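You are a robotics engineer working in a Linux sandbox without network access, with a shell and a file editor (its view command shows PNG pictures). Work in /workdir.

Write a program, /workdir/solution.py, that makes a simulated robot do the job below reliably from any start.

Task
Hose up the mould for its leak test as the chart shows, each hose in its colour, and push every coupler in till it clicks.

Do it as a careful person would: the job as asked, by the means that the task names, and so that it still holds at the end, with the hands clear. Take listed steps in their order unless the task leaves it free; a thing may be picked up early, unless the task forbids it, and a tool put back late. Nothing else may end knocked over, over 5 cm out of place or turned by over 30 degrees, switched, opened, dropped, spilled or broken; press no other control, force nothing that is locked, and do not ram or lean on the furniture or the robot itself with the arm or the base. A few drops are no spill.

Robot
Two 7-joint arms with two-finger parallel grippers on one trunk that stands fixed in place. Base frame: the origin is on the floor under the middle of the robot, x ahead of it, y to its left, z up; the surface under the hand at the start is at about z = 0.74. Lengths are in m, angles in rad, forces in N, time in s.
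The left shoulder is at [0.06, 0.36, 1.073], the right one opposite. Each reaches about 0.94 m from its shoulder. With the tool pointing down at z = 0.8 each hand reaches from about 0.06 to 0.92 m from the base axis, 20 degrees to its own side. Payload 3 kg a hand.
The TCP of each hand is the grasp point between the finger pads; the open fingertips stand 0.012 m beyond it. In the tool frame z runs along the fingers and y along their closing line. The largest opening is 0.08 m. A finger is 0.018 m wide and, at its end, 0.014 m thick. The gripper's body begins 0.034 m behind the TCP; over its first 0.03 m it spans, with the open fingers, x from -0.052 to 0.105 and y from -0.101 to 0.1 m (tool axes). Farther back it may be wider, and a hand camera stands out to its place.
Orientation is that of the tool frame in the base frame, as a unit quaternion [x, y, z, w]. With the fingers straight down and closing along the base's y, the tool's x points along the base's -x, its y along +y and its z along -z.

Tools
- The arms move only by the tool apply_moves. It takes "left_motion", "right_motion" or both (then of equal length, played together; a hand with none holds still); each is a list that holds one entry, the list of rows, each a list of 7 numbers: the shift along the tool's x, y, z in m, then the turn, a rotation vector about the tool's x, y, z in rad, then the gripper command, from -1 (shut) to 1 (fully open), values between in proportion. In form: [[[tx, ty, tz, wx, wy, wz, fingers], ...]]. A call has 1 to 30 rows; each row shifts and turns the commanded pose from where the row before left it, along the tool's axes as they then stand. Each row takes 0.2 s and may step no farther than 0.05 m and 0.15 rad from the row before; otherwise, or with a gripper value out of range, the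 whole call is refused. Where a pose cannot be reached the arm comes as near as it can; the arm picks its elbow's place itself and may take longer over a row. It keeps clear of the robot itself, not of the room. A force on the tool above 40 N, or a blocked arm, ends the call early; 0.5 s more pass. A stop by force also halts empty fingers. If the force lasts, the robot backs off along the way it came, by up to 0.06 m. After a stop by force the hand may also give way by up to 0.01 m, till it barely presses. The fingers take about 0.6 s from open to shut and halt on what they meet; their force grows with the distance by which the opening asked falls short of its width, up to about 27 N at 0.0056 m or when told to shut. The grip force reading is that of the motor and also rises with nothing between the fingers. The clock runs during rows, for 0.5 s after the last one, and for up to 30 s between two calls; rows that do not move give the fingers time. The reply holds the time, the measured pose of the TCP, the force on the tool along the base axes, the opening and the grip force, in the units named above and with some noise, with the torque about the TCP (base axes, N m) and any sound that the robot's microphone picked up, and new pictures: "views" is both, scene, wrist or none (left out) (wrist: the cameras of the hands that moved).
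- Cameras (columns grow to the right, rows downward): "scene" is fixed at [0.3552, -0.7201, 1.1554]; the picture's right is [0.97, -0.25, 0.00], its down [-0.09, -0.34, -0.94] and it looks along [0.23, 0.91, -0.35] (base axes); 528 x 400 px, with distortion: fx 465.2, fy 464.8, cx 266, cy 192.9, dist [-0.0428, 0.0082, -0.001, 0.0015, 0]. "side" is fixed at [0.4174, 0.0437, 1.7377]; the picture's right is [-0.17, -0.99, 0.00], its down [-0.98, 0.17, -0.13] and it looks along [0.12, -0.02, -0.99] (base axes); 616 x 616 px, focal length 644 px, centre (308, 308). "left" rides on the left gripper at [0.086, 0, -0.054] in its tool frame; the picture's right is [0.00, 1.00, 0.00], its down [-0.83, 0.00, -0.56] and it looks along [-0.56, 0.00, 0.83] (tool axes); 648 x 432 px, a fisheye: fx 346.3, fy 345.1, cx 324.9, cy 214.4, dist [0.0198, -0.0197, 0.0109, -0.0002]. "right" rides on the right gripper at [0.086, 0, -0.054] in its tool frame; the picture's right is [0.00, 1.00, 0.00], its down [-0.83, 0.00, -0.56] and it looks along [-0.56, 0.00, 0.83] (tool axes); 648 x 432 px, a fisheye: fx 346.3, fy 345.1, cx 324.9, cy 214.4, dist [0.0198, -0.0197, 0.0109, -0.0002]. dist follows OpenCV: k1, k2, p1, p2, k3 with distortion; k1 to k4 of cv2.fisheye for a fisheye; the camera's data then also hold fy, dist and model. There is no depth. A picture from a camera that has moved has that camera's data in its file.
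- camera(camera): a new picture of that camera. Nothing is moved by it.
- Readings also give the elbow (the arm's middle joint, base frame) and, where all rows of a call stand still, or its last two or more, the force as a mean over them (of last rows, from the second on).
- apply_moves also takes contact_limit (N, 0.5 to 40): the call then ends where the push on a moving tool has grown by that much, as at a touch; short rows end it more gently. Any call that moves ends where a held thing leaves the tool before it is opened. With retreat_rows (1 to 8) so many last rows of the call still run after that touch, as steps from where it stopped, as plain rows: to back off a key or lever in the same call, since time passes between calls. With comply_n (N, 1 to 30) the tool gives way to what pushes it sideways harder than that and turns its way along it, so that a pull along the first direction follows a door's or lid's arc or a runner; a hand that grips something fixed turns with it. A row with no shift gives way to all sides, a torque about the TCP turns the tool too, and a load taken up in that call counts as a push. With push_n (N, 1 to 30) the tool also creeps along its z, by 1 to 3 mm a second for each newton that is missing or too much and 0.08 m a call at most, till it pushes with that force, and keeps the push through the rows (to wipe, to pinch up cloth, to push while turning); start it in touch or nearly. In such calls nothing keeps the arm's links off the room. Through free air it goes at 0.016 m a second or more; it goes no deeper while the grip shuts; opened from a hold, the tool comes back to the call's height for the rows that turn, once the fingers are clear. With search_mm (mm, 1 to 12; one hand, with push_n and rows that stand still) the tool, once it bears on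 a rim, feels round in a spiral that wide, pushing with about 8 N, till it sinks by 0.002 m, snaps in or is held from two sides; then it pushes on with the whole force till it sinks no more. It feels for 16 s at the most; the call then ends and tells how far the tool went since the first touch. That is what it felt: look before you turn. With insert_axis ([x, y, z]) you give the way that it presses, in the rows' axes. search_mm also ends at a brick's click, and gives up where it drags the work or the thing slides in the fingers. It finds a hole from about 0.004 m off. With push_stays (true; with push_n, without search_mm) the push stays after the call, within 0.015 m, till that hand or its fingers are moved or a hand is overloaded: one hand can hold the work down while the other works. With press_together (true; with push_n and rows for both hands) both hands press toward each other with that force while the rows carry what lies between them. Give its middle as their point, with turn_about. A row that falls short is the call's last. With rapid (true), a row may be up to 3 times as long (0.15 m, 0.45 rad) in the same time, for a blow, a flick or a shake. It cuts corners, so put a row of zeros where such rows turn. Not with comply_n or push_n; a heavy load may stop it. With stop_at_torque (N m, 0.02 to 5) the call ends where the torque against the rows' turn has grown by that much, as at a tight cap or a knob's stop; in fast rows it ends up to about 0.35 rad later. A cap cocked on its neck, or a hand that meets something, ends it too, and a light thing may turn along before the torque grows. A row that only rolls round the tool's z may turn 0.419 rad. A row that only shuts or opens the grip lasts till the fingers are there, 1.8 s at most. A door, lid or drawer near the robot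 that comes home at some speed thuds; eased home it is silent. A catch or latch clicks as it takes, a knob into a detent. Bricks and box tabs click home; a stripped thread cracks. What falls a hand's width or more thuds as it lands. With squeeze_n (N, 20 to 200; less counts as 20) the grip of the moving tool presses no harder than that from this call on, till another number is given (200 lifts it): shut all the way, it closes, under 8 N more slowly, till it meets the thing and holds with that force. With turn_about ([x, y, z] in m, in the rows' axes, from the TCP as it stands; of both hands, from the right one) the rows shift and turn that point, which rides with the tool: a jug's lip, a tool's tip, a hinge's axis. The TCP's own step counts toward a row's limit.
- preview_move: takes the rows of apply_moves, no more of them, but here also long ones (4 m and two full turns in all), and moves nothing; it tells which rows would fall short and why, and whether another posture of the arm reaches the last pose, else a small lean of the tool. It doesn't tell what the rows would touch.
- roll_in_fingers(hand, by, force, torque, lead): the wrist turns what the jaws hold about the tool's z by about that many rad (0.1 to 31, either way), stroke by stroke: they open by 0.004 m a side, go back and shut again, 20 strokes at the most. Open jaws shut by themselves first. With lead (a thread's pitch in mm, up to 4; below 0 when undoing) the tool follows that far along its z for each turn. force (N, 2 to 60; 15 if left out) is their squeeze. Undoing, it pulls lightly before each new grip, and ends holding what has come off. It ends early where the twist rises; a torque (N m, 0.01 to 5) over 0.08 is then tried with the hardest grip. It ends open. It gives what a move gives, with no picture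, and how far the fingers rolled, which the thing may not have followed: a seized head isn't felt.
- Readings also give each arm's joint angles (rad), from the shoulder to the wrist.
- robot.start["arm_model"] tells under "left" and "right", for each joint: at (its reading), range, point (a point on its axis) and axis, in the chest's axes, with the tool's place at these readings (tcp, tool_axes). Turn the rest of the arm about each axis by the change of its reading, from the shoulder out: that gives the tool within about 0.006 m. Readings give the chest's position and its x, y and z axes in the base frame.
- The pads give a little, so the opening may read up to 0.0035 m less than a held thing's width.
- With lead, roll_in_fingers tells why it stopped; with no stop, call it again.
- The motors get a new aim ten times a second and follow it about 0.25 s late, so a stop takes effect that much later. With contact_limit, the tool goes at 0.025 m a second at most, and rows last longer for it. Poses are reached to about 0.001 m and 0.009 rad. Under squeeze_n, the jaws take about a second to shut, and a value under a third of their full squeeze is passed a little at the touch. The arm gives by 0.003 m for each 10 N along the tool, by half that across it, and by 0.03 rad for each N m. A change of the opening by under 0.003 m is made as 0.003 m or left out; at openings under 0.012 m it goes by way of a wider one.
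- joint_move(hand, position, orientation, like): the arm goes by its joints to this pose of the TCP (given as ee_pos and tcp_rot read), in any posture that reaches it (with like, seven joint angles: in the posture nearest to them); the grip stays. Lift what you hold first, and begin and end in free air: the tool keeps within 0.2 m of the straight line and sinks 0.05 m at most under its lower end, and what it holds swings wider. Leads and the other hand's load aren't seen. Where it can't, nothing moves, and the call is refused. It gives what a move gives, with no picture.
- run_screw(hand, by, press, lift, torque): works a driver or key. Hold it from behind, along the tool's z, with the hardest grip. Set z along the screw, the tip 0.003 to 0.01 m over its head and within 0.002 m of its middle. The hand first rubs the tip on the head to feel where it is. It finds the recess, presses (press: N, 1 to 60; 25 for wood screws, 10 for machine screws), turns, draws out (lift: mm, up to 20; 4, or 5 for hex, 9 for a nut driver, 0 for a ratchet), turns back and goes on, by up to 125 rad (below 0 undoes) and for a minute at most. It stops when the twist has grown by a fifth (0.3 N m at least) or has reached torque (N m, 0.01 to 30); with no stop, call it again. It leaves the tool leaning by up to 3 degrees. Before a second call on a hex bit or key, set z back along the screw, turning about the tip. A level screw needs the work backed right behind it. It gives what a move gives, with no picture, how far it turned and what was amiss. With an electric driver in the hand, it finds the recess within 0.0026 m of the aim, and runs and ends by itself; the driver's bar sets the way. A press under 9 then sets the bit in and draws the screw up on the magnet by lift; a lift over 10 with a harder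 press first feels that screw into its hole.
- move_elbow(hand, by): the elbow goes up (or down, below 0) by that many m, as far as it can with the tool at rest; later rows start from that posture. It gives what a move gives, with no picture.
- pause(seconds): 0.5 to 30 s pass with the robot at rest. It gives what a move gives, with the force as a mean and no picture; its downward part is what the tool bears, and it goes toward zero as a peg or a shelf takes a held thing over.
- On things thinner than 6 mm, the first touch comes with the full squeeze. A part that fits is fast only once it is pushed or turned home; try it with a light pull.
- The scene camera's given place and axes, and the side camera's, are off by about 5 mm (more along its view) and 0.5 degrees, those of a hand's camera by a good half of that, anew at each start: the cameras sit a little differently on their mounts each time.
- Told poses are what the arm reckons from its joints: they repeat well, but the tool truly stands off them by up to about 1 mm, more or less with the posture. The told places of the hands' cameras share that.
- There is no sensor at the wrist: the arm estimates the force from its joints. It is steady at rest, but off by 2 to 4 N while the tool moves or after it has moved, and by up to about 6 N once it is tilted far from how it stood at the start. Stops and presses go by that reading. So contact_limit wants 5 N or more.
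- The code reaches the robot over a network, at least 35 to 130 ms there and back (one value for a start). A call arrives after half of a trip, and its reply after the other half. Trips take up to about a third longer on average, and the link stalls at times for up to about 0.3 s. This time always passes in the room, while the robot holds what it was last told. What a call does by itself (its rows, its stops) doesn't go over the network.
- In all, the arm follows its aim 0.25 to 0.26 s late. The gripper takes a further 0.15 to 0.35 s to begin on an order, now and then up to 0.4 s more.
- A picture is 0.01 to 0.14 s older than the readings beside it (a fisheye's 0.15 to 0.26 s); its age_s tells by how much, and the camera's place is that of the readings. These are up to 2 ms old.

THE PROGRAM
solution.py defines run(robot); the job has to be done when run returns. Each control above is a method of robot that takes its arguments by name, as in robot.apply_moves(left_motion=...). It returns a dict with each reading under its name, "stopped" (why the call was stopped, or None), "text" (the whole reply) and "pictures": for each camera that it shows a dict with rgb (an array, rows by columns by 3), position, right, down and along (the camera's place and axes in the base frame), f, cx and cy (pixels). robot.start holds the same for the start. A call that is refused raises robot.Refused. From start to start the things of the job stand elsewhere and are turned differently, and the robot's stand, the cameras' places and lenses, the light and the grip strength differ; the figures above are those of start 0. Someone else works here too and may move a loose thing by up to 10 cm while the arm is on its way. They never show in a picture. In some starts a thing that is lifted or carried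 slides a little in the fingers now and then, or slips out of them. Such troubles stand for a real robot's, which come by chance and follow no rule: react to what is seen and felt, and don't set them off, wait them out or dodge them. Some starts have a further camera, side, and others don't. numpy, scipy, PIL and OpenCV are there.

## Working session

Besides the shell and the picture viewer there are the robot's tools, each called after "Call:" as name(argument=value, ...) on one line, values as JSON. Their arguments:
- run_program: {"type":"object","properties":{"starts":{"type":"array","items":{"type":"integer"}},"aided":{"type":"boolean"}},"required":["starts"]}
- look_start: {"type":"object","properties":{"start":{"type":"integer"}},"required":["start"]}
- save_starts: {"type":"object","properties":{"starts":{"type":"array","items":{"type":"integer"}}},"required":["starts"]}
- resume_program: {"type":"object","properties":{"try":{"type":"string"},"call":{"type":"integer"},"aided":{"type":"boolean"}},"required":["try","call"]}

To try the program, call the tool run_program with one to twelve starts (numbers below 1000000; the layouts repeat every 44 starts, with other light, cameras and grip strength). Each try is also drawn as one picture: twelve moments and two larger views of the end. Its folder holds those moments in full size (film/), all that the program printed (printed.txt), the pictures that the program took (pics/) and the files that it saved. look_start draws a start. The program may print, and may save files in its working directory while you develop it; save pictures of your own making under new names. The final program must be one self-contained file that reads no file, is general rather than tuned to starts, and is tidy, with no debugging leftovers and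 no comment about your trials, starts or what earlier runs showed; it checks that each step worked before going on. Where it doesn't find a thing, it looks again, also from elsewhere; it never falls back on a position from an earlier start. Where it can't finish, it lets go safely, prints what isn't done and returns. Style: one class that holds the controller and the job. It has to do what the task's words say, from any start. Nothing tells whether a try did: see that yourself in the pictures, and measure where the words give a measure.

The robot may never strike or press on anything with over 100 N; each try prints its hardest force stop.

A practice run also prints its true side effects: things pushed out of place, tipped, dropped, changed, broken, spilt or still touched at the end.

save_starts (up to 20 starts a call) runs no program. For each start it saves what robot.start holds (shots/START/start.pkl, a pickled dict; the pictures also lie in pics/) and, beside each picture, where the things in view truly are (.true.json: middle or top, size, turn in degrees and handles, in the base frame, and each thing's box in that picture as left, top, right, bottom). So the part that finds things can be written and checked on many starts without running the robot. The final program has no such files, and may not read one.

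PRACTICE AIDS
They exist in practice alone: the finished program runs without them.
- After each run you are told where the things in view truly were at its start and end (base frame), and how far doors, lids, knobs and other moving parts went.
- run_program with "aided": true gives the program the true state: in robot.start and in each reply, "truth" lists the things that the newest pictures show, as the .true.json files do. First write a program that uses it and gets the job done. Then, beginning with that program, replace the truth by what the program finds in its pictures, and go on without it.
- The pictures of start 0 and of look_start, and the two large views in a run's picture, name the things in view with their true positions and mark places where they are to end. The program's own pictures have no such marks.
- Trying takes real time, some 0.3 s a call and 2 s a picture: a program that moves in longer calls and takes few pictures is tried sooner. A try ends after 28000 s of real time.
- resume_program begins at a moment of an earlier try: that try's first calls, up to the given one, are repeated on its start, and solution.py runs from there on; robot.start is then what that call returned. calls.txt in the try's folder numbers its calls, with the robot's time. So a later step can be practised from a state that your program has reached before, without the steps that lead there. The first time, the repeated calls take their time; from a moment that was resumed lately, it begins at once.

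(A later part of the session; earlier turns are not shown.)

```bash
cd /workdir && cat src/80_job.py; ls dev; cat dev/build.py dev/ed.py dev/sum.py dev/top.py dev/spy.py
```

```text
    # ------------------------------------------------------------------ the job

    @staticmethod
    def handedness(coupler):
        """1 for the left end of a hose's bend, -1 for the right end."""
        steps = np.diff(coupler.course[::2, :2], axis=0)
        ways = np.unwrap(np.arctan2(steps[:, 1], steps[:, 0]))
        return 1.0 if ways[-1] > ways[0] else -1.0

    def is_tidy(self, coupler, lane, scene):
        """Whether a loose hose lies in its lane, untwisted, across no other and pointing at the faces."""
        if coupler.mate is None:
            return False
        own = cKDTree(np.r_[self.beads(coupler), self.beads(coupler.mate)][:, :2])
        for other in scene:
            loose = other.mate and not other.port and not other.mate.port
            if loose and coupler is not other and coupler is not other.mate:
                if own.query(self.beads(other)[:, :2])[0].min() < 0.003:
                    return False
        across = np.r_[coupler.course[:, 1], coupler.middle[1], coupler.mate.middle[1]]
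        gap = self.handedness(coupler) * (coupler.middle - coupler.mate.middle) @ heading(coupler.yaw + np.pi / 2)
        return (lane[0] < across.min() and across.max() < lane[1] and gap > 0.02
                and max(abs(coupler.yaw), abs(coupler.mate.yaw)) < 0.8)

    def loose_hoses(self, scene, waiting):
        """For each hose of the chart that is still waiting, the ends of a loose hose, the first end first."""
        found = {}
        for colour in COLOURS:
            ends = [c for c in scene if c.colour == colour and not c.port and not (c.mate and c.mate.port)]
            hoses = [[c, c.mate] for c in ends if c.mate and c.middle[1] < c.mate.middle[1]]
            wanted = [hose for hose in waiting if hose.colour == colour]
            single = [c for c in ends if not c.mate]
            if len(hoses) < len(wanted) and len(single) in (1, 2):
                hoses.append(single)
            hoses.sort(key=lambda pair: np.mean([c.middle[1] for c in pair]))
            if len(hoses) == 1:
                wanted.sort(key=lambda hose: abs(hose.spot - hoses[0][0].middle[1]))
            for hose, pair in zip(wanted, hoses):
                side = np.sign(hose.wait - PORTS[hose.first])
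                found[hose.first] = sorted(pair, key=lambda c: side * (self.handedness(c) if c.mate else c.middle[1]))
        return found

    def attempt(self, kind, hose, limit):
        """Counts an attempt unless that many have been made."""
        self.tries[kind, hose.first] += 1
        return self.tries[kind, hose.first] <= limit

    def tidy(self, hose, ends, scene):
        """Lays a loose hose out in its lane, by its upper leg if they cross; false if no part is free."""
        side, choices = np.sign(hose.wait - PORTS[hose.first]), []
        heights = [end.course[:16, 2].mean() for end in ends]
        for index, end in enumerate(ends):
            y = hose.spot + index * side * HANGING_GAP
            beneath = heights[index] < max(heights) - 0.003 and self.tries["tidy", hose.first] != 2
            for extra, behind in ((0.0, ON_SLEEVE), (0.8, ON_LEG)):
                grasp = self.plan_grasp(self.hand_for((end.middle[1] + y) / 2), end, scene, behind)
                if grasp.cost < CLEAR_GRASP:
                    choices.append((grasp.cost + extra + 0.4 * index + 3.0 * beneath, y, grasp))
        if not choices or not self.attempt("tidy", hose, 7):
            return False
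        _, y, grasp = min(choices, key=lambda choice: choice[0])
        self.lay_out(grasp, y)
        return True

    def pull_free(self, hose, end, goal, scene):
        """Draws an end that can't be grasped toward a goal by its hose; false if no part of that is free."""
        hand = self.hand_for((end.middle[1] + goal[1]) / 2)
        grasp = self.plan_grasp(hand, end, scene, ON_HOSE, either_way=True)
        if grasp.cost > CLEAR_GRASP + 1 or not self.attempt("drag", hose, 6):
            return False
        shift = np.append(goal - end.middle[:2], 0.0)
        shift = unit(shift) * np.clip(1.2 * np.linalg.norm(shift), 0.035, 0.08)
        self.drag(grasp, np.clip(grasp.place + shift, [-0.27, -0.265, 0], [-0.04, 0.3, 1]) - grasp.place)
        return True

    def unplug(self, hose, plugged, scene):
        """Pulls a coupler out of its port and lays its hose out again; false if it can't be grasped."""
        grasp = self.plan_grasp(self.hand_for((plugged.middle[1] + hose.spot) / 2), plugged, scene)
        if grasp.cost == np.inf or not self.attempt("unplug", hose, 2):
            return False
        side = np.sign(hose.wait - PORTS[hose.first])
        self.lay_out(grasp, hose.spot + (plugged.port == hose.second) * side * HANGING_GAP)
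        return True

    def finish_hose(self, hose, plugged, port, scene):
        """Works on a hose that is in at one end; false if nothing can be done with what was seen."""
        single = [c for c in scene if c.colour == hose.colour and not c.port and not c.mate]
        end = plugged.mate or (single[0] if len(single) == 1 else None)
        if end is None:
            return False
        if not end.port:
            grasp = self.plan_grasp(self.hand_for((end.middle[1] + PORTS[port]) / 2), end, scene, port=port)
            if grasp.cost < CLEAR_GRASP and self.attempt("second", hose, 6):
                self.plug(grasp, port, hose, first=False)
                return True
            if self.tries["drag", hose.first] < 2 * (1 + self.tries["unplug", hose.first]):
                if self.pull_free(hose, end, np.array([-0.07, hose.wait]), scene):
                    return True
        return self.unplug(hose, plugged, scene)

    def start_hose(self, waiting, scene):
        """Clears the lanes, then plugs the next hose in at one end; false if nothing can be done."""
        loose = self.loose_hoses(scene, waiting)
        untidy = [hose for hose in waiting[::-1]
                  if hose.first in loose and not self.is_tidy(loose[hose.first][0], hose.lane, scene)]
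        untidy.sort(key=lambda hose: self.tries["tidy", hose.first])
        if any(self.tries["tidy", hose.first] < 3 and self.tidy(hose, loose[hose.first], scene) for hose in untidy):
            return True
        hose = waiting[0]
        if hose.first not in loose:
            return False
        end = loose[hose.first][0]
        grasp = self.plan_grasp(self.hand_for((end.middle[1] + PORTS[hose.first]) / 2), end, scene, port=hose.first)
        if grasp.cost < CLEAR_GRASP and self.attempt("first", hose, 7):
            self.plug(grasp, hose.first, hose, first=True)
            return True
        return (self.tidy(hose, loose[hose.first], scene)
                or self.pull_free(hose, end, np.array([-0.11, hose.spot]), scene))

    def is_home(self, coupler):
        """Whether a coupler in a port was heard to click and is seen to sit all the way in."""
        return coupler.port in self.clicked and coupler.middle[0] > SEATED - 0.003

    @staticmethod
    def in_ports(hose, scene):
        """The couplers in the ports of a hose of the chart, the one in its first port first."""
        return [coupler for name in (hose.first, hose.second) for coupler in scene if coupler.port == name]

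    def is_done(self, hose, scene):
        """Whether both ports of a hose hold a coupler of its colour, home, and no trace leads elsewhere."""
        ends = self.in_ports(hose, scene)
        return len(ends) == 2 and all(
            end.colour == hose.colour and self.is_home(end) and (end.mate is None or end.mate is other)
            for end, other in zip(ends, ends[::-1]))

    def step(self, scene, hoses, looks):
        """Does the next thing for these unfinished hoses, after that many looks; false if nothing can be done."""
        waiting = []
        for hose in hoses:
            ends = self.in_ports(hose, scene)
            for end in ends:
                if not self.is_home(end):
                    grasp = self.plan_grasp(self.hand_for(end.middle[1]), end, scene)
                    if grasp.cost < np.inf and self.attempt("press", hose, 4):
                        self.press(grasp)
                        return True
            if len(ends) == 2:
                return looks > 2 and self.unplug(hose, ends[1], scene)
            if len(ends) == 1:
                return self.finish_hose(hose, ends[0], hose.second if ends[0].port == hose.first else hose.first, scene)
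            waiting.append(hose)
        return self.start_hose(waiting, scene)

    def work(self):
        """Looks and acts in turn till the job is seen to be done or nothing more can be done."""
        looks, given_up = 0, []
        for _ in range(80):
            scene = self.survey(looks)
            looks += 1
            self.undone = [hose for hose in CHART if not self.is_done(hose, scene)]
            hoses = [hose for hose in self.undone if hose not in given_up]
            if not hoses:
                break
            snags = len(self.snags)
            if self.step(scene, hoses, looks):
                looks = 0
            elif looks == 4:
                looks, given_up = 0, given_up + hoses[:1]
            if len(self.snags) == snags:
                self.snags = []
            self.withdraw()

    def run(self):
        """Does the job and prints what is left undone."""
        try:
            if self.find_rig():
                self.work()
            else:
                print("The mould's ports were not found.")
        except self.robot.Refused as refusal:
            print(f"The robot refused a move: {refusal}")
        self.withdraw()
        for hose in self.undone:
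            print(f"Not done: the {hose.colour} hose from {hose.first} to {hose.second}.")


def run(robot):
    """Hoses up the mould."""
    HoseJob(robot).run()
ba.py
base.py
build.py
e1.py
e2.py
e3.py
e4.py
e5.py
e6.py
e7.py
e8.py
ed.py
ins.py
job.py
lay.py
lib.py
m1.py
m2.py
mkres.py
moved.py
origins.pkl
rec.py
res.py
rig.py
rigs.pkl
spy.py
sum.py
t_cal.py
t_port.py
t_see.py
t_wide.py
top.py
x1.py
x2.py
x3.py
x4.py
x5.py
import glob,sys
src=''.join(open(f).read() for f in sorted(glob.glob('/workdir/src/*.py')))
open('/workdir/dev/job.py','w').write(src)
if len(sys.argv)>1:
    extra=''.join('\n\n'+open(f'/workdir/dev/{n}.py').read() for n in sys.argv[1:] if n!='final')
    open('/workdir/solution.py','w').write(src+extra)
def sub(f,a,b):
    s=open(f).read();assert s.count(a)==1,(f,a,s.count(a));open(f,'w').write(s.replace(a,b))
def between(f,a,b,new):
    s=open(f).read();i=s.index(a);k=s.index(b,i) if b else len(s);open(f,'w').write(s[:i]+new+s[k:])
H,I,M,C,G,S,P,A,J=['/workdir/src/'+n+'.py' for n in ('00_head','10_init','20_move','30_camera','40_rig','50_see','60_plan','70_act','80_job')]
SPY='/workdir/dev/spy.py'
import sys,re,glob
for d in sorted(glob.glob('/workdir/runs/'+sys.argv[1]),key=lambda d:int(d.split('start')[-1])):
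    try: L=open(d+'/log.txt').read().split('\n')
    except FileNotFoundError: print(d,'nolog');continue
    o=[];last=''
    for l in L:
        if l.startswith('SURVEY'):
            if last=='S': o.append('.')
            last='S'
        if l.startswith('ACT'):
            last='A';w=l.split();c=re.search(r' [lr] (\w\w\w)',l).group(1);c={'bla':'k','blu':'b','red':'r'}[c];rocks=0
            o.append(' '+(re.search(r'slant-?\d+ (.*)',l).group(1).replace(' ','') if w[2]=='plug' else w[2][0]+w[1]+c+('h' if int(re.search(r' b(\d+) ',l).group(1))>20 else '')))
        elif ' push_home ' in l and l.startswith('   '): o.append("'")
        elif 'FAILED' in l: o.append('!'+l.split()[1][0])
        elif 'there False' in l: o.append('?')
        if 'FORCE40' in l: o.append('*F40*')
        if 'STOP:' in l: o.append('*stop*')
        if l.startswith('   ') and re.search(r'thud|pop|crack',l): o.append('*'+re.search(r'thud|pop|crack',l).group(0)+'*')
        if l.startswith('END'): o.append('  => '+' '.join(l.split()[1:l.split().index([x for x in l.split() if x.endswith(']')][0])+1]))
        if l.startswith('JOINT'): o.append('j')
        if l.startswith('CRASH'): o.append(' CRASH')
    print(d.split('start')[-1]+':',''.join(o))
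from rec import *
import sys
def top(R,cycle,z=.004,res=.001,box=(-.33,.07,-.33,.42)):
    S=[x for x in R if x['tag']=='survey' and x['cycle']==cycle];j,V=mk(S)
    gx,gy=np.meshgrid(np.arange(box[1],box[0],-res),np.arange(box[3],box[2],-res),indexing='ij');G=np.stack([gx,gy,0*gx+z],-1)
    best=np.full(gx.shape,9.);im=np.zeros(gx.shape+(3,),np.uint8)
    for v in V:
        j.add_shares(v);c,r,s=j.project(v,G);ok=j.pixels(v.seen,c,r)>0.02
        d=np.where(ok,np.abs(gy-v.eye[1])+(0.2 if v.eye[2]>.25 else 0),8);m=d<best;best[m]=d[m];im[m]=np.clip(j.pixels(v.picture['rgb'],c,r)[m]*1.25,0,255)
    cv2.putText(im,str(cycle),(5,20),0,.7,(255,255,0),2);return im
if __name__=='__main__':
    R=records(glob.glob('/workdir/runs/'+sys.argv[1])[0]);cs=[int(a) for a in sys.argv[2:]]
    save('a',grid([top(R,c) for c in cs],2 if len(cs)>1 else 1),.85 if len(cs)>1 else 1.3)
import pickle, time, traceback
np.set_printoptions(precision=1, suppress=True, linewidth=170)
_LOG = open('log.txt', 'w'); _REC = open('views.pkl', 'wb')
def log(*a): print(*a, file=_LOG, flush=True)
def _c(c): return '%s%s(%.0f,%.0f,%.0f y%.0f p%.0f s%.2f)' % (c.colour[:3], '@' + c.port if c.port else '', *(c.middle * 1e3), np.degrees(c.yaw), np.degrees(c.pose[4]), c.score)
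def _g(g): return 'cost %.2f' % g.cost + ('' if g.cost == np.inf else ' %s %s b%.0f at%s yaw%.0f tilt%.0f open%.0f slant%.0f' % (g.hand[0], _c(g.coupler), g.behind * 1e3, g.place * 1e3, np.degrees(np.arctan2(-g.tool[0, 1], g.tool[1, 1])), np.degrees(np.arccos(-g.tool[2, 2])), g.opening * 1e3, g.slant[1] * 1e3))
class _Count:
    def __init__(self, robot): self.r = robot; self.start = robot.start; self.n = 0; self.Refused = robot.Refused
    def __getattr__(self, k):
        def f(**kw): self.n += 1; return getattr(self.r, k)(**kw)
        return f
class Spy(HoseJob):
    calls = 0; tag = 'cal'; truth = None; cycle = 0
    def send(self, hand, rows, **options):
        probe = 'truth' in self.robot.start and self.tag in ('insert', 'push_home', 'take') and options.get('views', 'none') == 'none'
        if probe: options['views'] = 'both'
        r = super().send(hand, rows, **options); self.calls += 1
        self.before = r[hand + '_joint angles']
        stop = r['stopped'] and ('TOUCH' if 'as was asked' in r['stopped'] else 'FORCE40' if 'passed its limit' in r['stopped'] else 'SANK' if 'sank' in r['stopped'] else 'STOP:' + r['stopped'][:130])
        if self.tag not in ('cal', 'survey', 'park') or stop or r.get('heard'):
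            log('   ', self.calls, 't=%.0f' % r['t'], self.tag, hand[0], self.pose(hand)[0] * 1e3, 'F', self.force(hand), 'w%.1f' % (self.width(hand) * 1e3), stop or '', r.get('heard') or '', self.probe(hand, r) if probe else '')
        if False and 'snap' not in (r.get('heard') or ''): log('      ', r['stopped'], '|', r['text'][-260:].replace('\n', ' '))
        return r
    def probe(self, hand, r):
        o = np.round(self.frame[hand][0] / [.01, .05, .01]) * [.01, .05, .01]; o[0] = .64 + .05 * round((o[0] - .64) / .05); o[2] = .74
        p, tool = self.base_pose(hand); C = [t for t in r.get('truth') or [] if 'coupler' in t['name'] and np.linalg.norm(t['centre'] - p) < .03]
        if not C: return 'TRUE none'
        t = min(C, key=lambda t: np.linalg.norm(t['centre'] - p)); u = heading(np.radians(t['yaw'] + 90), np.radians(90 - t['tilt'])); u = u * np.sign(u[0])
        tip = t['centre'] + TIP * u - o; name = min(PORTS, key=lambda n: abs(PORTS[n] - tip[1]))
        return 'TRUE tip%s yaw%.1f pit%.1f inhand%s' % ((tip - [0, PORTS[name], PORT_HEIGHT]) * 1e3, np.degrees(np.arctan2(u[1], u[0])), np.degrees(np.arcsin(u[2])), (t['centre'] - p) @ tool * 1e3)
    def view(self, hand, reply):
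        v = super().view(hand, reply)
        p = {k: x for k, x in v.picture.items() if k != 'rgb'}
        pickle.dump(dict(call=self.calls, cycle=self.cycle, tag=self.tag, hand=hand, picture=p, frame=self.frame[hand], mount=self.mount[hand], reading={k: x for k, x in self.reading.items() if k.startswith(hand)}, truth=reply.get('truth')), _REC); _REC.flush()
        return v
    def park(self, hand):
        old = self.tag; self.tag = 'park'; n = self.robot.n; c = self.calls; super().park(hand); self.tag = old
        if self.robot.n - n > self.calls - c: log('JOINT', hand, np.round(self.before, 2).tolist(), '->', np.round(self.reading[hand + '_joint angles'], 2).tolist(), self.reading['stopped'], self.pose(hand)[0] * 1e3)
        self.calls = self.robot.n
    def fit_rig(self, hand, views):
        n = super().fit_rig(hand, views); log('RIG', hand, len(views), n, self.frame[hand][0] * 1e3, self.mount[hand] * 1e3); return n
    def survey(self, askew=0):
        self.cycle += 1; self.tag = 'survey'; S = super().survey(askew); done = set(); out = []
        for c in sorted(S, key=lambda c: c.middle[1]):
            if id(c) in done: continue
            done |= {id(c), id(c.mate)}
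            if c.port and c.mate and c.mate.port: out.append('%s=%s[%.0f %.0f s%.2f %.2f m%.2f]' % (c.port, c.mate.port, c.middle[0] * 1e3, c.mate.middle[0] * 1e3, c.score, c.mate.score, 0))
            else: out.append(_c(c) + ('~' + _c(c.mate) + 'm%.2f' % 0 if c.mate else '~NONE'))
        log('SURVEY', self.cycle, 'call', self.calls, 't=%.0f' % self.reading['t'], len(S), ' | '.join(out)); return S
    def plan_grasp(self, *a, **k):
        g = super().plan_grasp(*a, **k); log('  plan', _g(g), _c(a[1]) if g.cost == np.inf else ''); return g
    def still_there(self, view, grasp):
        ok = super().still_there(view, grasp)
        if grasp.behind < .018:
            c = grasp.coupler; f = self.fit_coupler([view], c.pose, c.colour, (0.003, 0.002, 0.0, 0.05, 0.0)); log('  there', ok, (f.middle - c.middle) @ turn(c.yaw * Z) * 1e3, '%.2f' % f.score)
        return ok
def _wrap(name, loud):
    def f(self, *a, **k):
        old = self.tag; self.tag = name
        if loud: log('ACT', self.cycle, name, _g(a[0]), a[1] * 1e3 if name == 'drag' else a[1] if len(a) > 1 else '')
        r = getattr(HoseJob, name)(self, *a, **k); self.tag = old
        if r is False: log('  FAILED', name)
        return r
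    setattr(Spy, name, f)
for _n in ('plug', 'lay_out', 'drag', 'press'): _wrap(_n, True)
for _n in ('take', 'swing', 'put_down', 'insert', 'push_home', 'let_go'): _wrap(_n, False)
def run(robot):
    job = Spy(_Count(robot))
    try: job.run(); left = job.undone
    except Exception: log('CRASH', traceback.format_exc()); raise
    log('END', 't=%.0f' % job.reading['t'], 'cycles', job.cycle, [h.first for h in left], ' '.join('%s%s:%d' % (k[0][0], k[1], n) for k, n in job.tries.items() if n > (k[0] in ('first', 'second'))))
```

```bash
cd /workdir && python3 dev/build.py spy && wc -l solution.py
```

```text
1133 solution.py
```

Call:
run_program(starts=[1104,1107,1101,1105,1131,1135,1137,1140])

```text
start 1104: the program ran to its end; ended at 803 s after 335 calls; force stops 0; side effects: lt red a on the floor; lt red b on the floor; picture: runs/027_start1104/film.png
truly, at the start (base frame, m): blue hose middle [0.595, 0.071, 0.746]; blue coupler middle [0.68, 0.143, 0.748], turned -61.0 degrees; blue coupler middle [0.703, 0.104, 0.748], turned -62.0 degrees; blue hose middle [0.55, 0.244, 0.744]; blue coupler middle [0.662, 0.248, 0.748], turned -99.0 degrees; blue coupler middle [0.655, 0.207, 0.748], turned -99.0 degrees; red hose middle [0.561, 0.329, 0.744]; red coupler middle [0.659, 0.38, 0.748], turned -74.0 degrees; red coupler middle [0.671, 0.34, 0.748], turned -74.0 degrees; red hose middle [0.532, 0.069, 0.751]; red coupler middle [0.637, 0.041, 0.749], turned -116.0 degrees; red coupler middle [0.628, 0.016, 0.749], turned -110.0 degrees; black hose middle [0.552, -0.151, 0.744]; black coupler middle [0.641, -0.105, 0.748], turned -75.0 degrees; black coupler middle [0.652, -0.146, 0.748], turned -75.0 degrees; locating ring middle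 [0.525, 0.48, 0.745], turned -90.0 degrees
truly, at the end (base frame, m): blue hose middle [0.622, 0.037, 0.765]; blue coupler middle [0.728, 0.09, 0.782], turned -90.0 degrees; blue coupler middle [0.728, -0.015, 0.782], turned -90.0 degrees; blue hose middle [0.624, 0.241, 0.767]; blue coupler middle [0.728, 0.31, 0.782], turned -89.0 degrees; blue coupler middle [0.728, 0.171, 0.782], turned -91.0 degrees; red hose middle [0.621, 0.185, 0.77]; red coupler middle [0.728, 0.24, 0.782], turned -90.0 degrees; red coupler middle [0.728, 0.13, 0.782], turned -90.0 degrees; red hose middle [0.355, 0.155, 0.004]; red coupler middle [0.466, 0.154, 0.008], turned -102.0 degrees; red coupler middle [0.458, 0.111, 0.008], turned -102.0 degrees; black hose middle [0.631, -0.074, 0.774]; black coupler middle [0.728, -0.055, 0.782], turned -90.0 degrees; black coupler middle [0.728, -0.095, 0.782], turned -90.0 degrees; guide bush middle [0.67, 0.48, 0.753], turned -90.0 degrees
Not done: the red hose from F to OUT 2.

start 1107: the program ran to its end; ended at 968 s after 398 calls; force stops 0; side effects: none; picture: runs/027_start1107/film.png
truly, at the start (base frame, m): blue hose middle [0.628, 0.013, 0.744]; blue coupler middle [0.722, 0.073, 0.748], turned -68.0 degrees; blue coupler middle [0.737, 0.034, 0.748], turned -68.0 degrees; blue hose middle [0.56, 0.137, 0.744]; blue coupler middle [0.669, 0.156, 0.748], turned -91.0 degrees; blue coupler middle [0.669, 0.114, 0.748], turned -91.0 degrees; red hose middle [0.627, 0.23, 0.744]; red coupler middle [0.724, 0.284, 0.748], turned -72.0 degrees; red coupler middle [0.737, 0.244, 0.748], turned -72.0 degrees; red hose middle [0.572, -0.101, 0.751]; red coupler middle [0.65, -0.028, 0.748], turned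 138.0 degrees; red coupler middle [0.672, -0.065, 0.748], turned 106.0 degrees; black hose middle [0.597, -0.096, 0.748]; black coupler middle [0.691, -0.132, 0.748], turned -124.0 degrees; black coupler middle [0.662, -0.173, 0.748], turned -126.0 degrees; locating ring middle [0.575, 0.43, 0.745], turned -90.0 degrees
truly, at the end (base frame, m): blue hose middle [0.674, 0.191, 0.767]; blue coupler middle [0.778, 0.26, 0.782], turned -89.0 degrees; blue coupler middle [0.778, 0.12, 0.782], turned -90.0 degrees; blue hose middle [0.558, 0.134, 0.744]; blue coupler middle [0.666, 0.124, 0.748], turned -105.0 degrees; blue coupler middle [0.664, 0.105, 0.748], turned -96.0 degrees; red hose middle [0.671, 0.135, 0.77]; red coupler middle [0.778, 0.19, 0.782], turned -90.0 degrees; red coupler middle [0.778, 0.08, 0.782], turned -90.0 degrees; red hose middle [0.678, -0.092, 0.781]; red coupler middle [0.778, -0.184, 0.782], turned 89.0 degrees; red coupler middle [0.778, 0.0, 0.782], turned 90.0 degrees; black hose middle [0.681, -0.124, 0.778]; black coupler middle [0.778, -0.145, 0.782], turned 90.0 degrees; black coupler middle [0.778, -0.105, 0.782], turned 90.0 degrees; guide bush middle [0.72, 0.43, 0.753], turned -90.0 degrees
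Not done: the blue hose from C to IN 2.

start 1101: the program ran to its end; ended at 743 s after 300 calls; force stops 0; side effects: none; picture: runs/027_start1101/film.png
truly, at the start (base frame, m): blue hose middle [0.585, 0.048, 0.744]; blue coupler middle [0.673, 0.115, 0.748], turned -64.0 degrees; blue coupler middle [0.692, 0.077, 0.748], turned -63.0 degrees; blue hose middle [0.553, 0.279, 0.744]; blue coupler middle [0.657, 0.24, 0.748], turned -121.0 degrees; blue coupler middle [0.636, 0.204, 0.748], turned -121.0 degrees; red hose middle [0.561, 0.375, 0.744]; red coupler middle [0.668, 0.348, 0.748], turned -115.0 degrees; red coupler middle [0.651, 0.31, 0.748], turned -115.0 degrees; red hose middle [0.572, -0.029, 0.744]; red coupler middle [0.677, 0.008, 0.748], turned -81.0 degrees; red coupler middle [0.683, -0.034, 0.748], turned -81.0 degrees; black hose middle [0.58, -0.125, 0.744]; black coupler middle [0.667, -0.078, 0.748], turned -74.0 degrees; black coupler middle [0.679, -0.118, 0.748], turned -74.0 degrees; locating ring middle [0.525, 0.48, 0.745], turned -90.0 degrees
truly, at the end (base frame, m): blue hose middle [0.621, 0.036, 0.77]; blue coupler middle [0.728, 0.09, 0.782], turned -90.0 degrees; blue coupler middle [0.728, -0.015, 0.782], turned -90.0 degrees; blue hose middle [0.624, 0.24, 0.767]; blue coupler middle [0.728, 0.31, 0.782], turned -89.0 degrees; blue coupler middle [0.728, 0.17, 0.782], turned -90.0 degrees; red hose middle [0.621, 0.185, 0.77]; red coupler middle [0.728, 0.24, 0.782], turned -90.0 degrees; red coupler middle [0.728, 0.13, 0.782], turned -90.0 degrees; red hose middle [0.629, -0.042, 0.77]; red coupler middle [0.728, 0.05, 0.782], turned -90.0 degrees; red coupler middle [0.728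, -0.134, 0.782], turned -91.0 degrees; black hose middle [0.632, -0.073, 0.768]; black coupler middle [0.728, -0.055, 0.782], turned -90.0 degrees; black coupler middle [0.728, -0.095, 0.782], turned -90.0 degrees; guide bush middle [0.67, 0.48, 0.753], turned -90.0 degrees

start 1105: the program ran to its end; ended at 913 s after 369 calls; force stops 0; side effects: none; picture: runs/027_start1105/film.png
truly, at the start (base frame, m): blue hose middle [0.519, 0.023, 0.744]; blue coupler middle [0.62, 0.069, 0.748], turned -76.0 degrees; blue coupler middle [0.63, 0.029, 0.748], turned -76.0 degrees; blue hose middle [0.581, 0.183, 0.744]; blue coupler middle [0.692, 0.173, 0.748], turned -106.0 degrees; blue coupler middle [0.68, 0.132, 0.748], turned -106.0 degrees; red hose middle [0.512, 0.286, 0.744]; red coupler middle [0.622, 0.27, 0.748], turned -109.0 degrees; red coupler middle [0.608, 0.23, 0.748], turned -109.0 degrees; red hose middle [0.516, -0.074, 0.744]; red coupler middle [0.619, -0.033, 0.748], turned -79.0 degrees; red coupler middle [0.627, -0.075, 0.748], turned -79.0 degrees; black hose middle [0.592, -0.149, 0.744]; black coupler middle [0.69, -0.17, 0.748], turned -114.0 degrees; black coupler middle [0.673, -0.208, 0.748], turned -114.0 degrees; locating ring middle [0.525, 0.43, 0.745], turned -90.0 degrees
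truly, at the end (base frame, m): blue hose middle [0.621, -0.013, 0.77]; blue coupler middle [0.728, 0.04, 0.782], turned -90.0 degrees; blue coupler middle [0.728, -0.065, 0.782], turned -90.0 degrees; blue hose middle [0.624, 0.19, 0.773]; blue coupler middle [0.728, 0.12, 0.782], turned 90.0 degrees; blue coupler middle [0.728, 0.26, 0.782], turned 91.0 degrees; red hose middle [0.621, 0.135, 0.771]; red coupler middle [0.728, 0.19, 0.782], turned -90.0 degrees; red coupler middle [0.728, 0.08, 0.782], turned -90.0 degrees; red hose middle [0.629, -0.093, 0.77]; red coupler middle [0.728, 0.0, 0.782], turned -89.0 degrees; red coupler middle [0.728, -0.184, 0.782], turned -91.0 degrees; black hose middle [0.632, -0.124, 0.767]; black coupler middle [0.728, -0.105, 0.782], turned -90.0 degrees; black coupler middle [0.728, -0.145, 0.782], turned -90.0 degrees; guide bush middle [0.67, 0.43, 0.753], turned -90.0 degrees

start 1131: the program ran to its end; ended at 739 s after 305 calls; force stops 0; side effects: none; picture: runs/027_start1131/film.png
truly, at the start (base frame, m): blue hose middle [0.471, 0.001, 0.744]; blue coupler middle [0.582, 0.006, 0.748], turned -98.0 degrees; blue coupler middle [0.576, -0.036, 0.748], turned -98.0 degrees; blue hose middle [0.526, 0.144, 0.744]; blue coupler middle [0.63, 0.188, 0.748], turned -100.0 degrees; blue coupler middle [0.623, 0.147, 0.748], turned -100.0 degrees; red hose middle [0.428, 0.156, 0.744]; red coupler middle [0.522, 0.216, 0.748], turned -68.0 degrees; red coupler middle [0.537, 0.177, 0.748], turned -68.0 degrees; red hose middle [0.46, -0.102, 0.744]; red coupler middle [0.57, -0.083, 0.748], turned -91.0 degrees; red coupler middle [0.568, -0.125, 0.748], turned -91.0 degrees; black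 hose middle [0.544, -0.181, 0.744]; black coupler middle [0.642, -0.162, 0.748], turned -91.0 degrees; black coupler middle [0.641, -0.204, 0.748], turned -91.0 degrees; guide bush middle [0.62, 0.38, 0.753], turned -90.0 degrees
truly, at the end (base frame, m): blue hose middle [0.571, -0.063, 0.77]; blue coupler middle [0.678, -0.01, 0.782], turned -90.0 degrees; blue coupler middle [0.678, -0.115, 0.782], turned -90.0 degrees; blue hose middle [0.579, 0.122, 0.765]; blue coupler middle [0.678, 0.21, 0.782], turned -90.0 degrees; blue coupler middle [0.678, 0.071, 0.782], turned -91.0 degrees; red hose middle [0.571, 0.085, 0.769]; red coupler middle [0.678, 0.14, 0.782], turned -90.0 degrees; red coupler middle [0.678, 0.03, 0.782], turned -90.0 degrees; red hose middle [0.579, -0.143, 0.77]; red coupler middle [0.678, -0.05, 0.782], turned -89.0 degrees; red coupler middle [0.678, -0.234, 0.782], turned -91.0 degrees; black hose middle [0.582, -0.174, 0.767]; black coupler middle [0.678, -0.155, 0.782], turned -90.0 degrees; black coupler middle [0.678, -0.195, 0.782], turned -90.0 degrees; guide bush middle [0.62, 0.44, 0.753], turned -90.0 degrees

start 1135: the program ran to its end; ended at 773 s after 306 calls; force stops 0; side effects: none; picture: runs/027_start1135/film.png
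truly, at the start (base frame, m): blue hose middle [0.443, 0.083, 0.744]; blue coupler middle [0.547, 0.123, 0.748], turned -79.0 degrees; blue coupler middle [0.553, 0.082, 0.748], turned -79.0 degrees; blue hose middle [0.461, 0.173, 0.744]; blue coupler middle [0.565, 0.209, 0.748], turned -83.0 degrees; blue coupler middle [0.573, 0.168, 0.748], turned -82.0 degrees; red hose middle [0.402, 0.327, 0.744]; red coupler middle [0.513, 0.322, 0.748], turned -103.0 degrees; red coupler middle [0.504, 0.281, 0.748], turned -103.0 degrees; red hose middle [0.392, 0.013, 0.744]; red coupler middle [0.496, 0.048, 0.748], turned -81.0 degrees; red coupler middle [0.501, 0.023, 0.748], turned -74.0 degrees; black hose middle [0.48, -0.065, 0.744]; black coupler middle [0.576, -0.093, 0.748], turned -119.0 degrees; black coupler middle [0.555, -0.13, 0.748], turned -118.0 degrees; guide bush middle [0.57, 0.48, 0.753], turned -90.0 degrees
truly, at the end (base frame, m): blue hose middle [0.521, 0.036, 0.77]; blue coupler middle [0.628, 0.09, 0.782], turned -90.0 degrees; blue coupler middle [0.628, -0.015, 0.781], turned -90.0 degrees; blue hose middle [0.524, 0.24, 0.768]; blue coupler middle [0.628, 0.31, 0.782], turned -89.0 degrees; blue coupler middle [0.628, 0.17, 0.782], turned -91.0 degrees; red hose middle [0.521, 0.185, 0.77]; red coupler middle [0.628, 0.24, 0.782], turned -90.0 degrees; red coupler middle [0.628, 0.13, 0.782], turned -90.0 degrees; red hose middle [0.529, -0.043, 0.77]; red coupler middle [0.628, 0.05, 0.782], turned -89.0 degrees; red coupler middle [0.628, -0.135, 0.782], turned -91.0 degrees; black hose middle [0.532, -0.074, 0.767]; black coupler middle [0.628, -0.055, 0.782], turned -90.0 degrees; black coupler middle [0.628, -0.095, 0.782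], turned -90.0 degrees; knurled nut middle [0.638, 0.475, 0.748], turned 90.0 degrees

start 1137: the program ran to its end; ended at 773 s after 322 calls; force stops 0; side effects: none; picture: runs/027_start1137/film.png
truly, at the start (base frame, m): blue hose middle [0.47, -0.034, 0.744]; blue coupler middle [0.569, 0.018, 0.748], turned -73.0 degrees; blue coupler middle [0.581, -0.022, 0.748], turned -73.0 degrees; blue hose middle [0.489, 0.074, 0.744]; blue coupler middle [0.594, 0.111, 0.748], turned -81.0 degrees; blue coupler middle [0.601, 0.07, 0.748], turned -81.0 degrees; red hose middle [0.465, 0.249, 0.744]; red coupler middle [0.573, 0.222, 0.748], turned -115.0 degrees; red coupler middle [0.555, 0.184, 0.748], turned -115.0 degrees; red hose middle [0.458, -0.13, 0.744]; red coupler middle [0.56, -0.084, 0.748], turned -77.0 degrees; red coupler middle [0.569, -0.125, 0.748], turned -77.0 degrees; black hose middle [0.525, -0.193, 0.744]; black coupler middle [0.625, -0.19, 0.748], turned -101.0 degrees; black coupler middle [0.617, -0.232, 0.748], turned -101.0 degrees; locating ring middle [0.475, 0.38, 0.745], turned -90.0 degrees
truly, at the end (base frame, m): blue hose middle [0.571, -0.064, 0.771]; blue coupler middle [0.678, -0.01, 0.782], turned -89.0 degrees; blue coupler middle [0.678, -0.115, 0.782], turned -90.0 degrees; blue hose middle [0.574, 0.141, 0.768]; blue coupler middle [0.678, 0.21, 0.782], turned -90.0 degrees; blue coupler middle [0.678, 0.07, 0.782], turned -90.0 degrees; red hose middle [0.571, 0.085, 0.77]; red coupler middle [0.678, 0.14, 0.782], turned -90.0 degrees; red coupler middle [0.678, 0.03, 0.782], turned -90.0 degrees; red hose middle [0.579, -0.144, 0.771]; red coupler middle [0.678, -0.051,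 0.782], turned -89.0 degrees; red coupler middle [0.678, -0.235, 0.782], turned -91.0 degrees; black hose middle [0.582, -0.174, 0.768]; black coupler middle [0.678, -0.155, 0.782], turned -90.0 degrees; black coupler middle [0.678, -0.195, 0.782], turned -90.0 degrees; guide bush middle [0.62, 0.44, 0.753], turned -90.0 degrees

start 1140: the program ran to its end; ended at 750 s after 301 calls; force stops 0; side effects: none; picture: runs/027_start1140/film.png
truly, at the start (base frame, m): blue hose middle [0.455, -0.107, 0.744]; blue coupler middle [0.544, -0.039, 0.748], turned -64.0 degrees; blue coupler middle [0.562, -0.077, 0.748], turned -63.0 degrees; blue hose middle [0.48, 0.076, 0.744]; blue coupler middle [0.591, 0.091, 0.748], turned -93.0 degrees; blue coupler middle [0.589, 0.049, 0.748], turned -93.0 degrees; red hose middle [0.462, 0.154, 0.744]; red coupler middle [0.571, 0.177, 0.748], turned -89.0 degrees; red coupler middle [0.572, 0.135, 0.748], turned -89.0 degrees; red hose middle [0.427, -0.19, 0.744]; red coupler middle [0.535, -0.164, 0.748], turned -88.0 degrees; red coupler middle [0.537, -0.206, 0.748], turned -88.0 degrees; black hose middle [0.477, -0.287, 0.744]; black coupler middle [0.577, -0.285, 0.748], turned -101.0 degrees; black coupler middle [0.569, -0.326, 0.748], turned -101.0 degrees; guide bush middle [0.57, 0.33, 0.753], turned -90.0 degrees
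truly, at the end (base frame, m): blue hose middle [0.521, -0.113, 0.77]; blue coupler middle [0.628, -0.06, 0.782], turned -90.0 degrees; blue coupler middle [0.628, -0.165, 0.782], turned -90.0 degrees; blue hose middle [0.524, 0.091, 0.768]; blue coupler middle [0.628, 0.16, 0.782], turned -90.0 degrees; blue coupler middle [0.628, 0.021, 0.782], turned -91.0 degrees; red hose middle [0.521, 0.035, 0.77]; red coupler middle [0.628, 0.09, 0.782], turned -90.0 degrees; red coupler middle [0.628, -0.02, 0.782], turned -90.0 degrees; red hose middle [0.529, -0.193, 0.771]; red coupler middle [0.628, -0.1, 0.782], turned -89.0 degrees; red coupler middle [0.628, -0.285, 0.782], turned -91.0 degrees; black hose middle [0.532, -0.224, 0.768]; black coupler middle [0.628, -0.205, 0.782], turned -90.0 degrees; black coupler middle [0.628, -0.245, 0.782], turned -90.0 degrees; mould leaflet middle [0.793, 0.525, 0.873], turned -90.0 degrees
```

```bash
cd /workdir && python3 dev/sum.py '027_*'; grep -v '^    ' runs/027_start1104/log.txt | cut -c1-700 | head -40
```

```text
1101:  l1r l2b l3r D' E'' F'' OUT2'' C'' IN2''j A'' IN1'j OUT1' B''j  => t=743 cycles 14 []
1104:  l1r l2b l3b l4b*thud* D'' E'.... C'' IN2' A''j IN1''''''''''''j OUT1'''''' B''j  => t=803 cycles 17 ['F']
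1105:  l1r l2b l3bh l4r l5bh D''j E' F'j OUT2' C*stop*!s C'' IN2*stop* IN2' A' IN1' OUT1'' B'  => t=913 cycles 18 []
1107:  l1r l2b l3r l4r. d6kh l7kh D'' E'j F'' OUT2'..... l17bhj A'' IN1'' OUT1'' B''  => t=968 cycles 22 ['C']
1131: j l1rj l2b l3r D''' E'' F''j OUT2'j C'' IN2'j A'' IN1'' OUT1''j B''  => t=739 cycles 14 []
1135: jj l1r l2bj l3rh D' E''j F'' OUT2' C'''j IN2' A''j IN1'j OUT1''j B''j  => t=773 cycles 14 []
1137: j l1r l2b l3b l4r D' E''j F'' OUT2'j C'' IN2' A''j IN1'j OUT1'' B''j  => t=773 cycles 15 []
1140: jj l1r l2b l3r D'j E' F'j OUT2''j C' IN2'j A''j IN1' OUT1'' B''  => t=750 cycles 14 []
RIG left 2 17 [740.3  99.3 739.9] [-1.5  1.5  0.6 -2.   0.3  0.7]
RIG left 7 55 [739.9 100.2 739.2] [-1.7 -0.1  0.4 -3.6  2.9 -2.2]
RIG right 2 16 [739.5  99.1 740.1] [ 3.   1.8  3.2 -1.1 -1.1 -3. ]
RIG right 7 50 [738.2 100.  741.2] [ 1.7  2.6  2.4 -0.1  5.9 -5.4]
SURVEY 1 call 29 t=62 10 bla(-90,-246,8 y16 p0 s0.78)~bla(-100,-205,8 y16 p0 s0.80)m0.00 | red(-111,-84,9 y-20 p-5 s0.89)~red(-103,-59,9 y-25 p-9 s0.87)m0.00 | blu(-37,5,8 y28 p0 s0.80)~blu(-59,44,8 y30 p0 s0.83)m0.00 | blu(-83,106,8 y-9 p-0 s0.83)~blu(-77,148,8 y-9 p-0 s0.82)m0.00 | red(-68,240,8 y16 p0 s0.85)~red(-79,280,8 y16 p0 s0.85)m0.00
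  plan cost 0.00 l red(-68,240,8 y16 p0 s0.85) b9 at[-76.3 237.4  16.5] yaw16 tilt20 open30 slant0 
  plan cost 0.00 l red(-68,240,8 y16 p0 s0.85) b32 at[-98.3 230.7  15.5] yaw19 tilt20 open30 slant0 
  plan cost 0.00 l red(-79,280,8 y16 p0 s0.85) b9 at[-88.2 277.8  16.5] yaw16 tilt20 open30 slant0 
  plan cost 0.00 l red(-79,280,8 y16 p0 s0.85) b32 at[-113.7  270.    15.5] yaw19 tilt20 open30 slant0 
ACT 1 lay_out cost 0.00 l red(-68,240,8 y16 p0 s0.85) b9 at[-76.3 237.4  16.5] yaw16 tilt20 open30 slant0 0.25
  there True [ 1.3 -0.1  0. ] 0.58
SURVEY 2 call 49 t=113 10 bla(-89,-246,8 y16 p0 s0.77)~bla(-100,-206,8 y16 p0 s0.79)m0.00 | red(-111,-84,9 y-20 p-5 s0.89)~red(-102,-60,9 y-24 p-7 s0.86)m0.00 | blu(-37,4,8 y28 p0 s0.80)~blu(-59,44,8 y30 p0 s0.83)m0.00 | blu(-83,106,8 y-9 p-0 s0.83)~blu(-77,148,8 y-9 p0 s0.83)m0.00 | red(-89,250,8 y-1 p-0 s0.87)~red(-86,306,8 y4 p0 s0.86)m0.00
  plan cost 0.17 l blu(-37,4,8 y28 p0 s0.80) b12 at[-47.1  -1.4  16.5] yaw20 tilt20 open30 slant0 
  plan cost 0.00 l blu(-37,4,8 y28 p0 s0.80) b32 at[-66.7 -11.8  15.5] yaw27 tilt20 open30 slant0 
  plan cost 0.00 l blu(-59,44,8 y30 p0 s0.83) b9 at[-66.7  39.3  16.5] yaw30 tilt20 open30 slant0 
  plan cost 0.00 l blu(-59,44,8 y30 p0 s0.83) b32 at[-86.7  28.   15.5] yaw30 tilt20 open30 slant0 
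ACT 2 lay_out cost 0.17 l blu(-37,4,8 y28 p0 s0.80) b12 at[-47.1  -1.4  16.5] yaw20 tilt20 open30 slant0 0.005
  there True [ 0.9 -0.4  0. ] 0.56
SURVEY 3 call 69 t=166 8 bla(-89,-246,8 y16 p0 s0.78)~bla(-100,-205,8 y16 p0 s0.81)m0.00 | blu(-89,6,8 y5 p-1 s0.81)~blu(-153,132,12 y48 p-4 s0.82)m0.00 | blu(-84,106,8 y-6 p0 s0.82)~blu(-76,148,8 y-9 p-0 s0.82)m0.00 | red(-89,250,8 y-1 p-0 s0.86)~red(-86,306,8 y4 p0 s0.85)m0.00
  plan cost 0.00 l blu(-76,148,8 y-9 p-0 s0.82) b9 at[-85.2 149.4  16.5] yaw-9 tilt20 open30 slant0 
  plan cost 0.00 l blu(-76,148,8 y-9 p-0 s0.82) b32 at[-107.9  152.8   15.5] yaw-9 tilt20 open30 slant0 
  plan cost 0.00 l blu(-84,106,8 y-6 p0 s0.82) b9 at[-92.9 106.8  16.5] yaw-6 tilt20 open30 slant0 
  plan cost 0.00 l blu(-84,106,8 y-6 p0 s0.82) b32 at[-117.2  108.9   15.5] yaw-5 tilt20 open30 slant0 
ACT 3 lay_out cost 0.00 l blu(-76,148,8 y-9 p-0 s0.82) b9 at[-85.2 149.4  16.5] yaw-9 tilt20 open30 slant0 0.175
  there True [ 1.4  0.8 -0. ] 0.56
SURVEY 4 call 89 t=217 8 bla(-89,-246,8 y16 p0 s0.77)~bla(-100,-206,8 y16 p0 s0.79)m0.00 | blu(-93,7,8 y10 p-0 s0.82)~blu(-114,67,9 y20 p-8 s0.83)m0.00 | blu(-90,110,8 y-8 p-0 s0.82)~blu(-91,174,8 y1 p-1 s0.83)m0.00 | red(-89,250,8 y-1 p-0 s0.86)~red(-87,306,8 y4 p0 s0.85)m0.00
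  plan cost 0.00 l blu(-93,7,8 y10 p-0 s0.82) b9 at[-102.     6.    16.5] yaw10 tilt20 open30 slant0 
  plan cost 0.00 l blu(-93,7,8 y10 p-0 s0.82) b32 at[-124.7    2.1   15.5] yaw11 tilt20 open30 slant0 
  plan cost 0.00 l blu(-114,67,9 y20 p-8 s0.83) b9 at[-121.9   64.4   17.3] yaw20 tilt14 open30 slant0 
  plan cost 0.00 l blu(-114,67,9 y20 p-8 s0.83) b32 at[-144.3   56.7   20. ] yaw18 tilt20 open30 slant0 
ACT 4 lay_out cost 0.00 l blu(-114,67,9 y20 p-8 s0.83) b9 at[-121.9   64.4   17.3] yaw20 tilt14 open30 slant0 0.065
  there True [ 3.   0.5 -0. ] 0.54
SURVEY 5 call 109 t=271 8 bla(-89,-246,8 y16 p0 s0.76)~bla(-100,-206,8 y16 p0 s0.78)m0.00 | blu(-87,2,8 y-6 p-1 s0.82)~blu(-89,66,8 y1 p-1 s0.84)m0.00 | blu(-89,110,8 y-7 p-1 s0.82)~blu(-91,174,8 y1 p0 s0.82)m0.00 | red(-89,250,8 y-1 p-0 s0.86)~red(-87,306,8 y5 p-0 s0.85)m0.00
  plan cost 0.00 r bla(-100,-206,8 y16 p0 s0.78) b9 at[-108.7 -208.1   16.5] yaw16 tilt20 open30 slant0 
ACT 5 plug cost 0.00 r bla(-100,-206,8 y16 p0 s0.78) b9 at[-108.7 -208.1   16.5] yaw16 tilt20 open30 slant0 D
  there True [ 2.8 -0.5 -0. ] 0.55
SURVEY 6 call 130 t=322 8 bla(-28,-216,8 y-11 p0 s0.71)~bla@D(-12,-155,42 y0 p0 s0.59)m0.00 | blu(-87,2,8 y-5 p-0 s0.81)~blu(-89,66,8 y1 p0 s0.85)m0.00 | blu(-90,110,8 y-7 p-0 s0.83)~blu(-91,174,8 y1 p-0 s0.84)m0.00 | red(-89,250,8 y-1 p0 s0.87)~red(-87,306,8 y4 p0 s0.86)m0.00
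  plan cost 0.04 r bla(-28,-216,8 y-11 p0 s0.71) b12 at[ -39.9 -213.8   16.5] yaw-11 tilt20 open30 slant0 
ACT 6 plug cost 0.04 r bla(-28,-216,8 y-11 p0 s0.71) b12 at[ -39.9 -213.8   16.5] yaw-11 tilt20 open30 slant0 E
  there True [ 2.5 -0.5  0. ] 0.48
```

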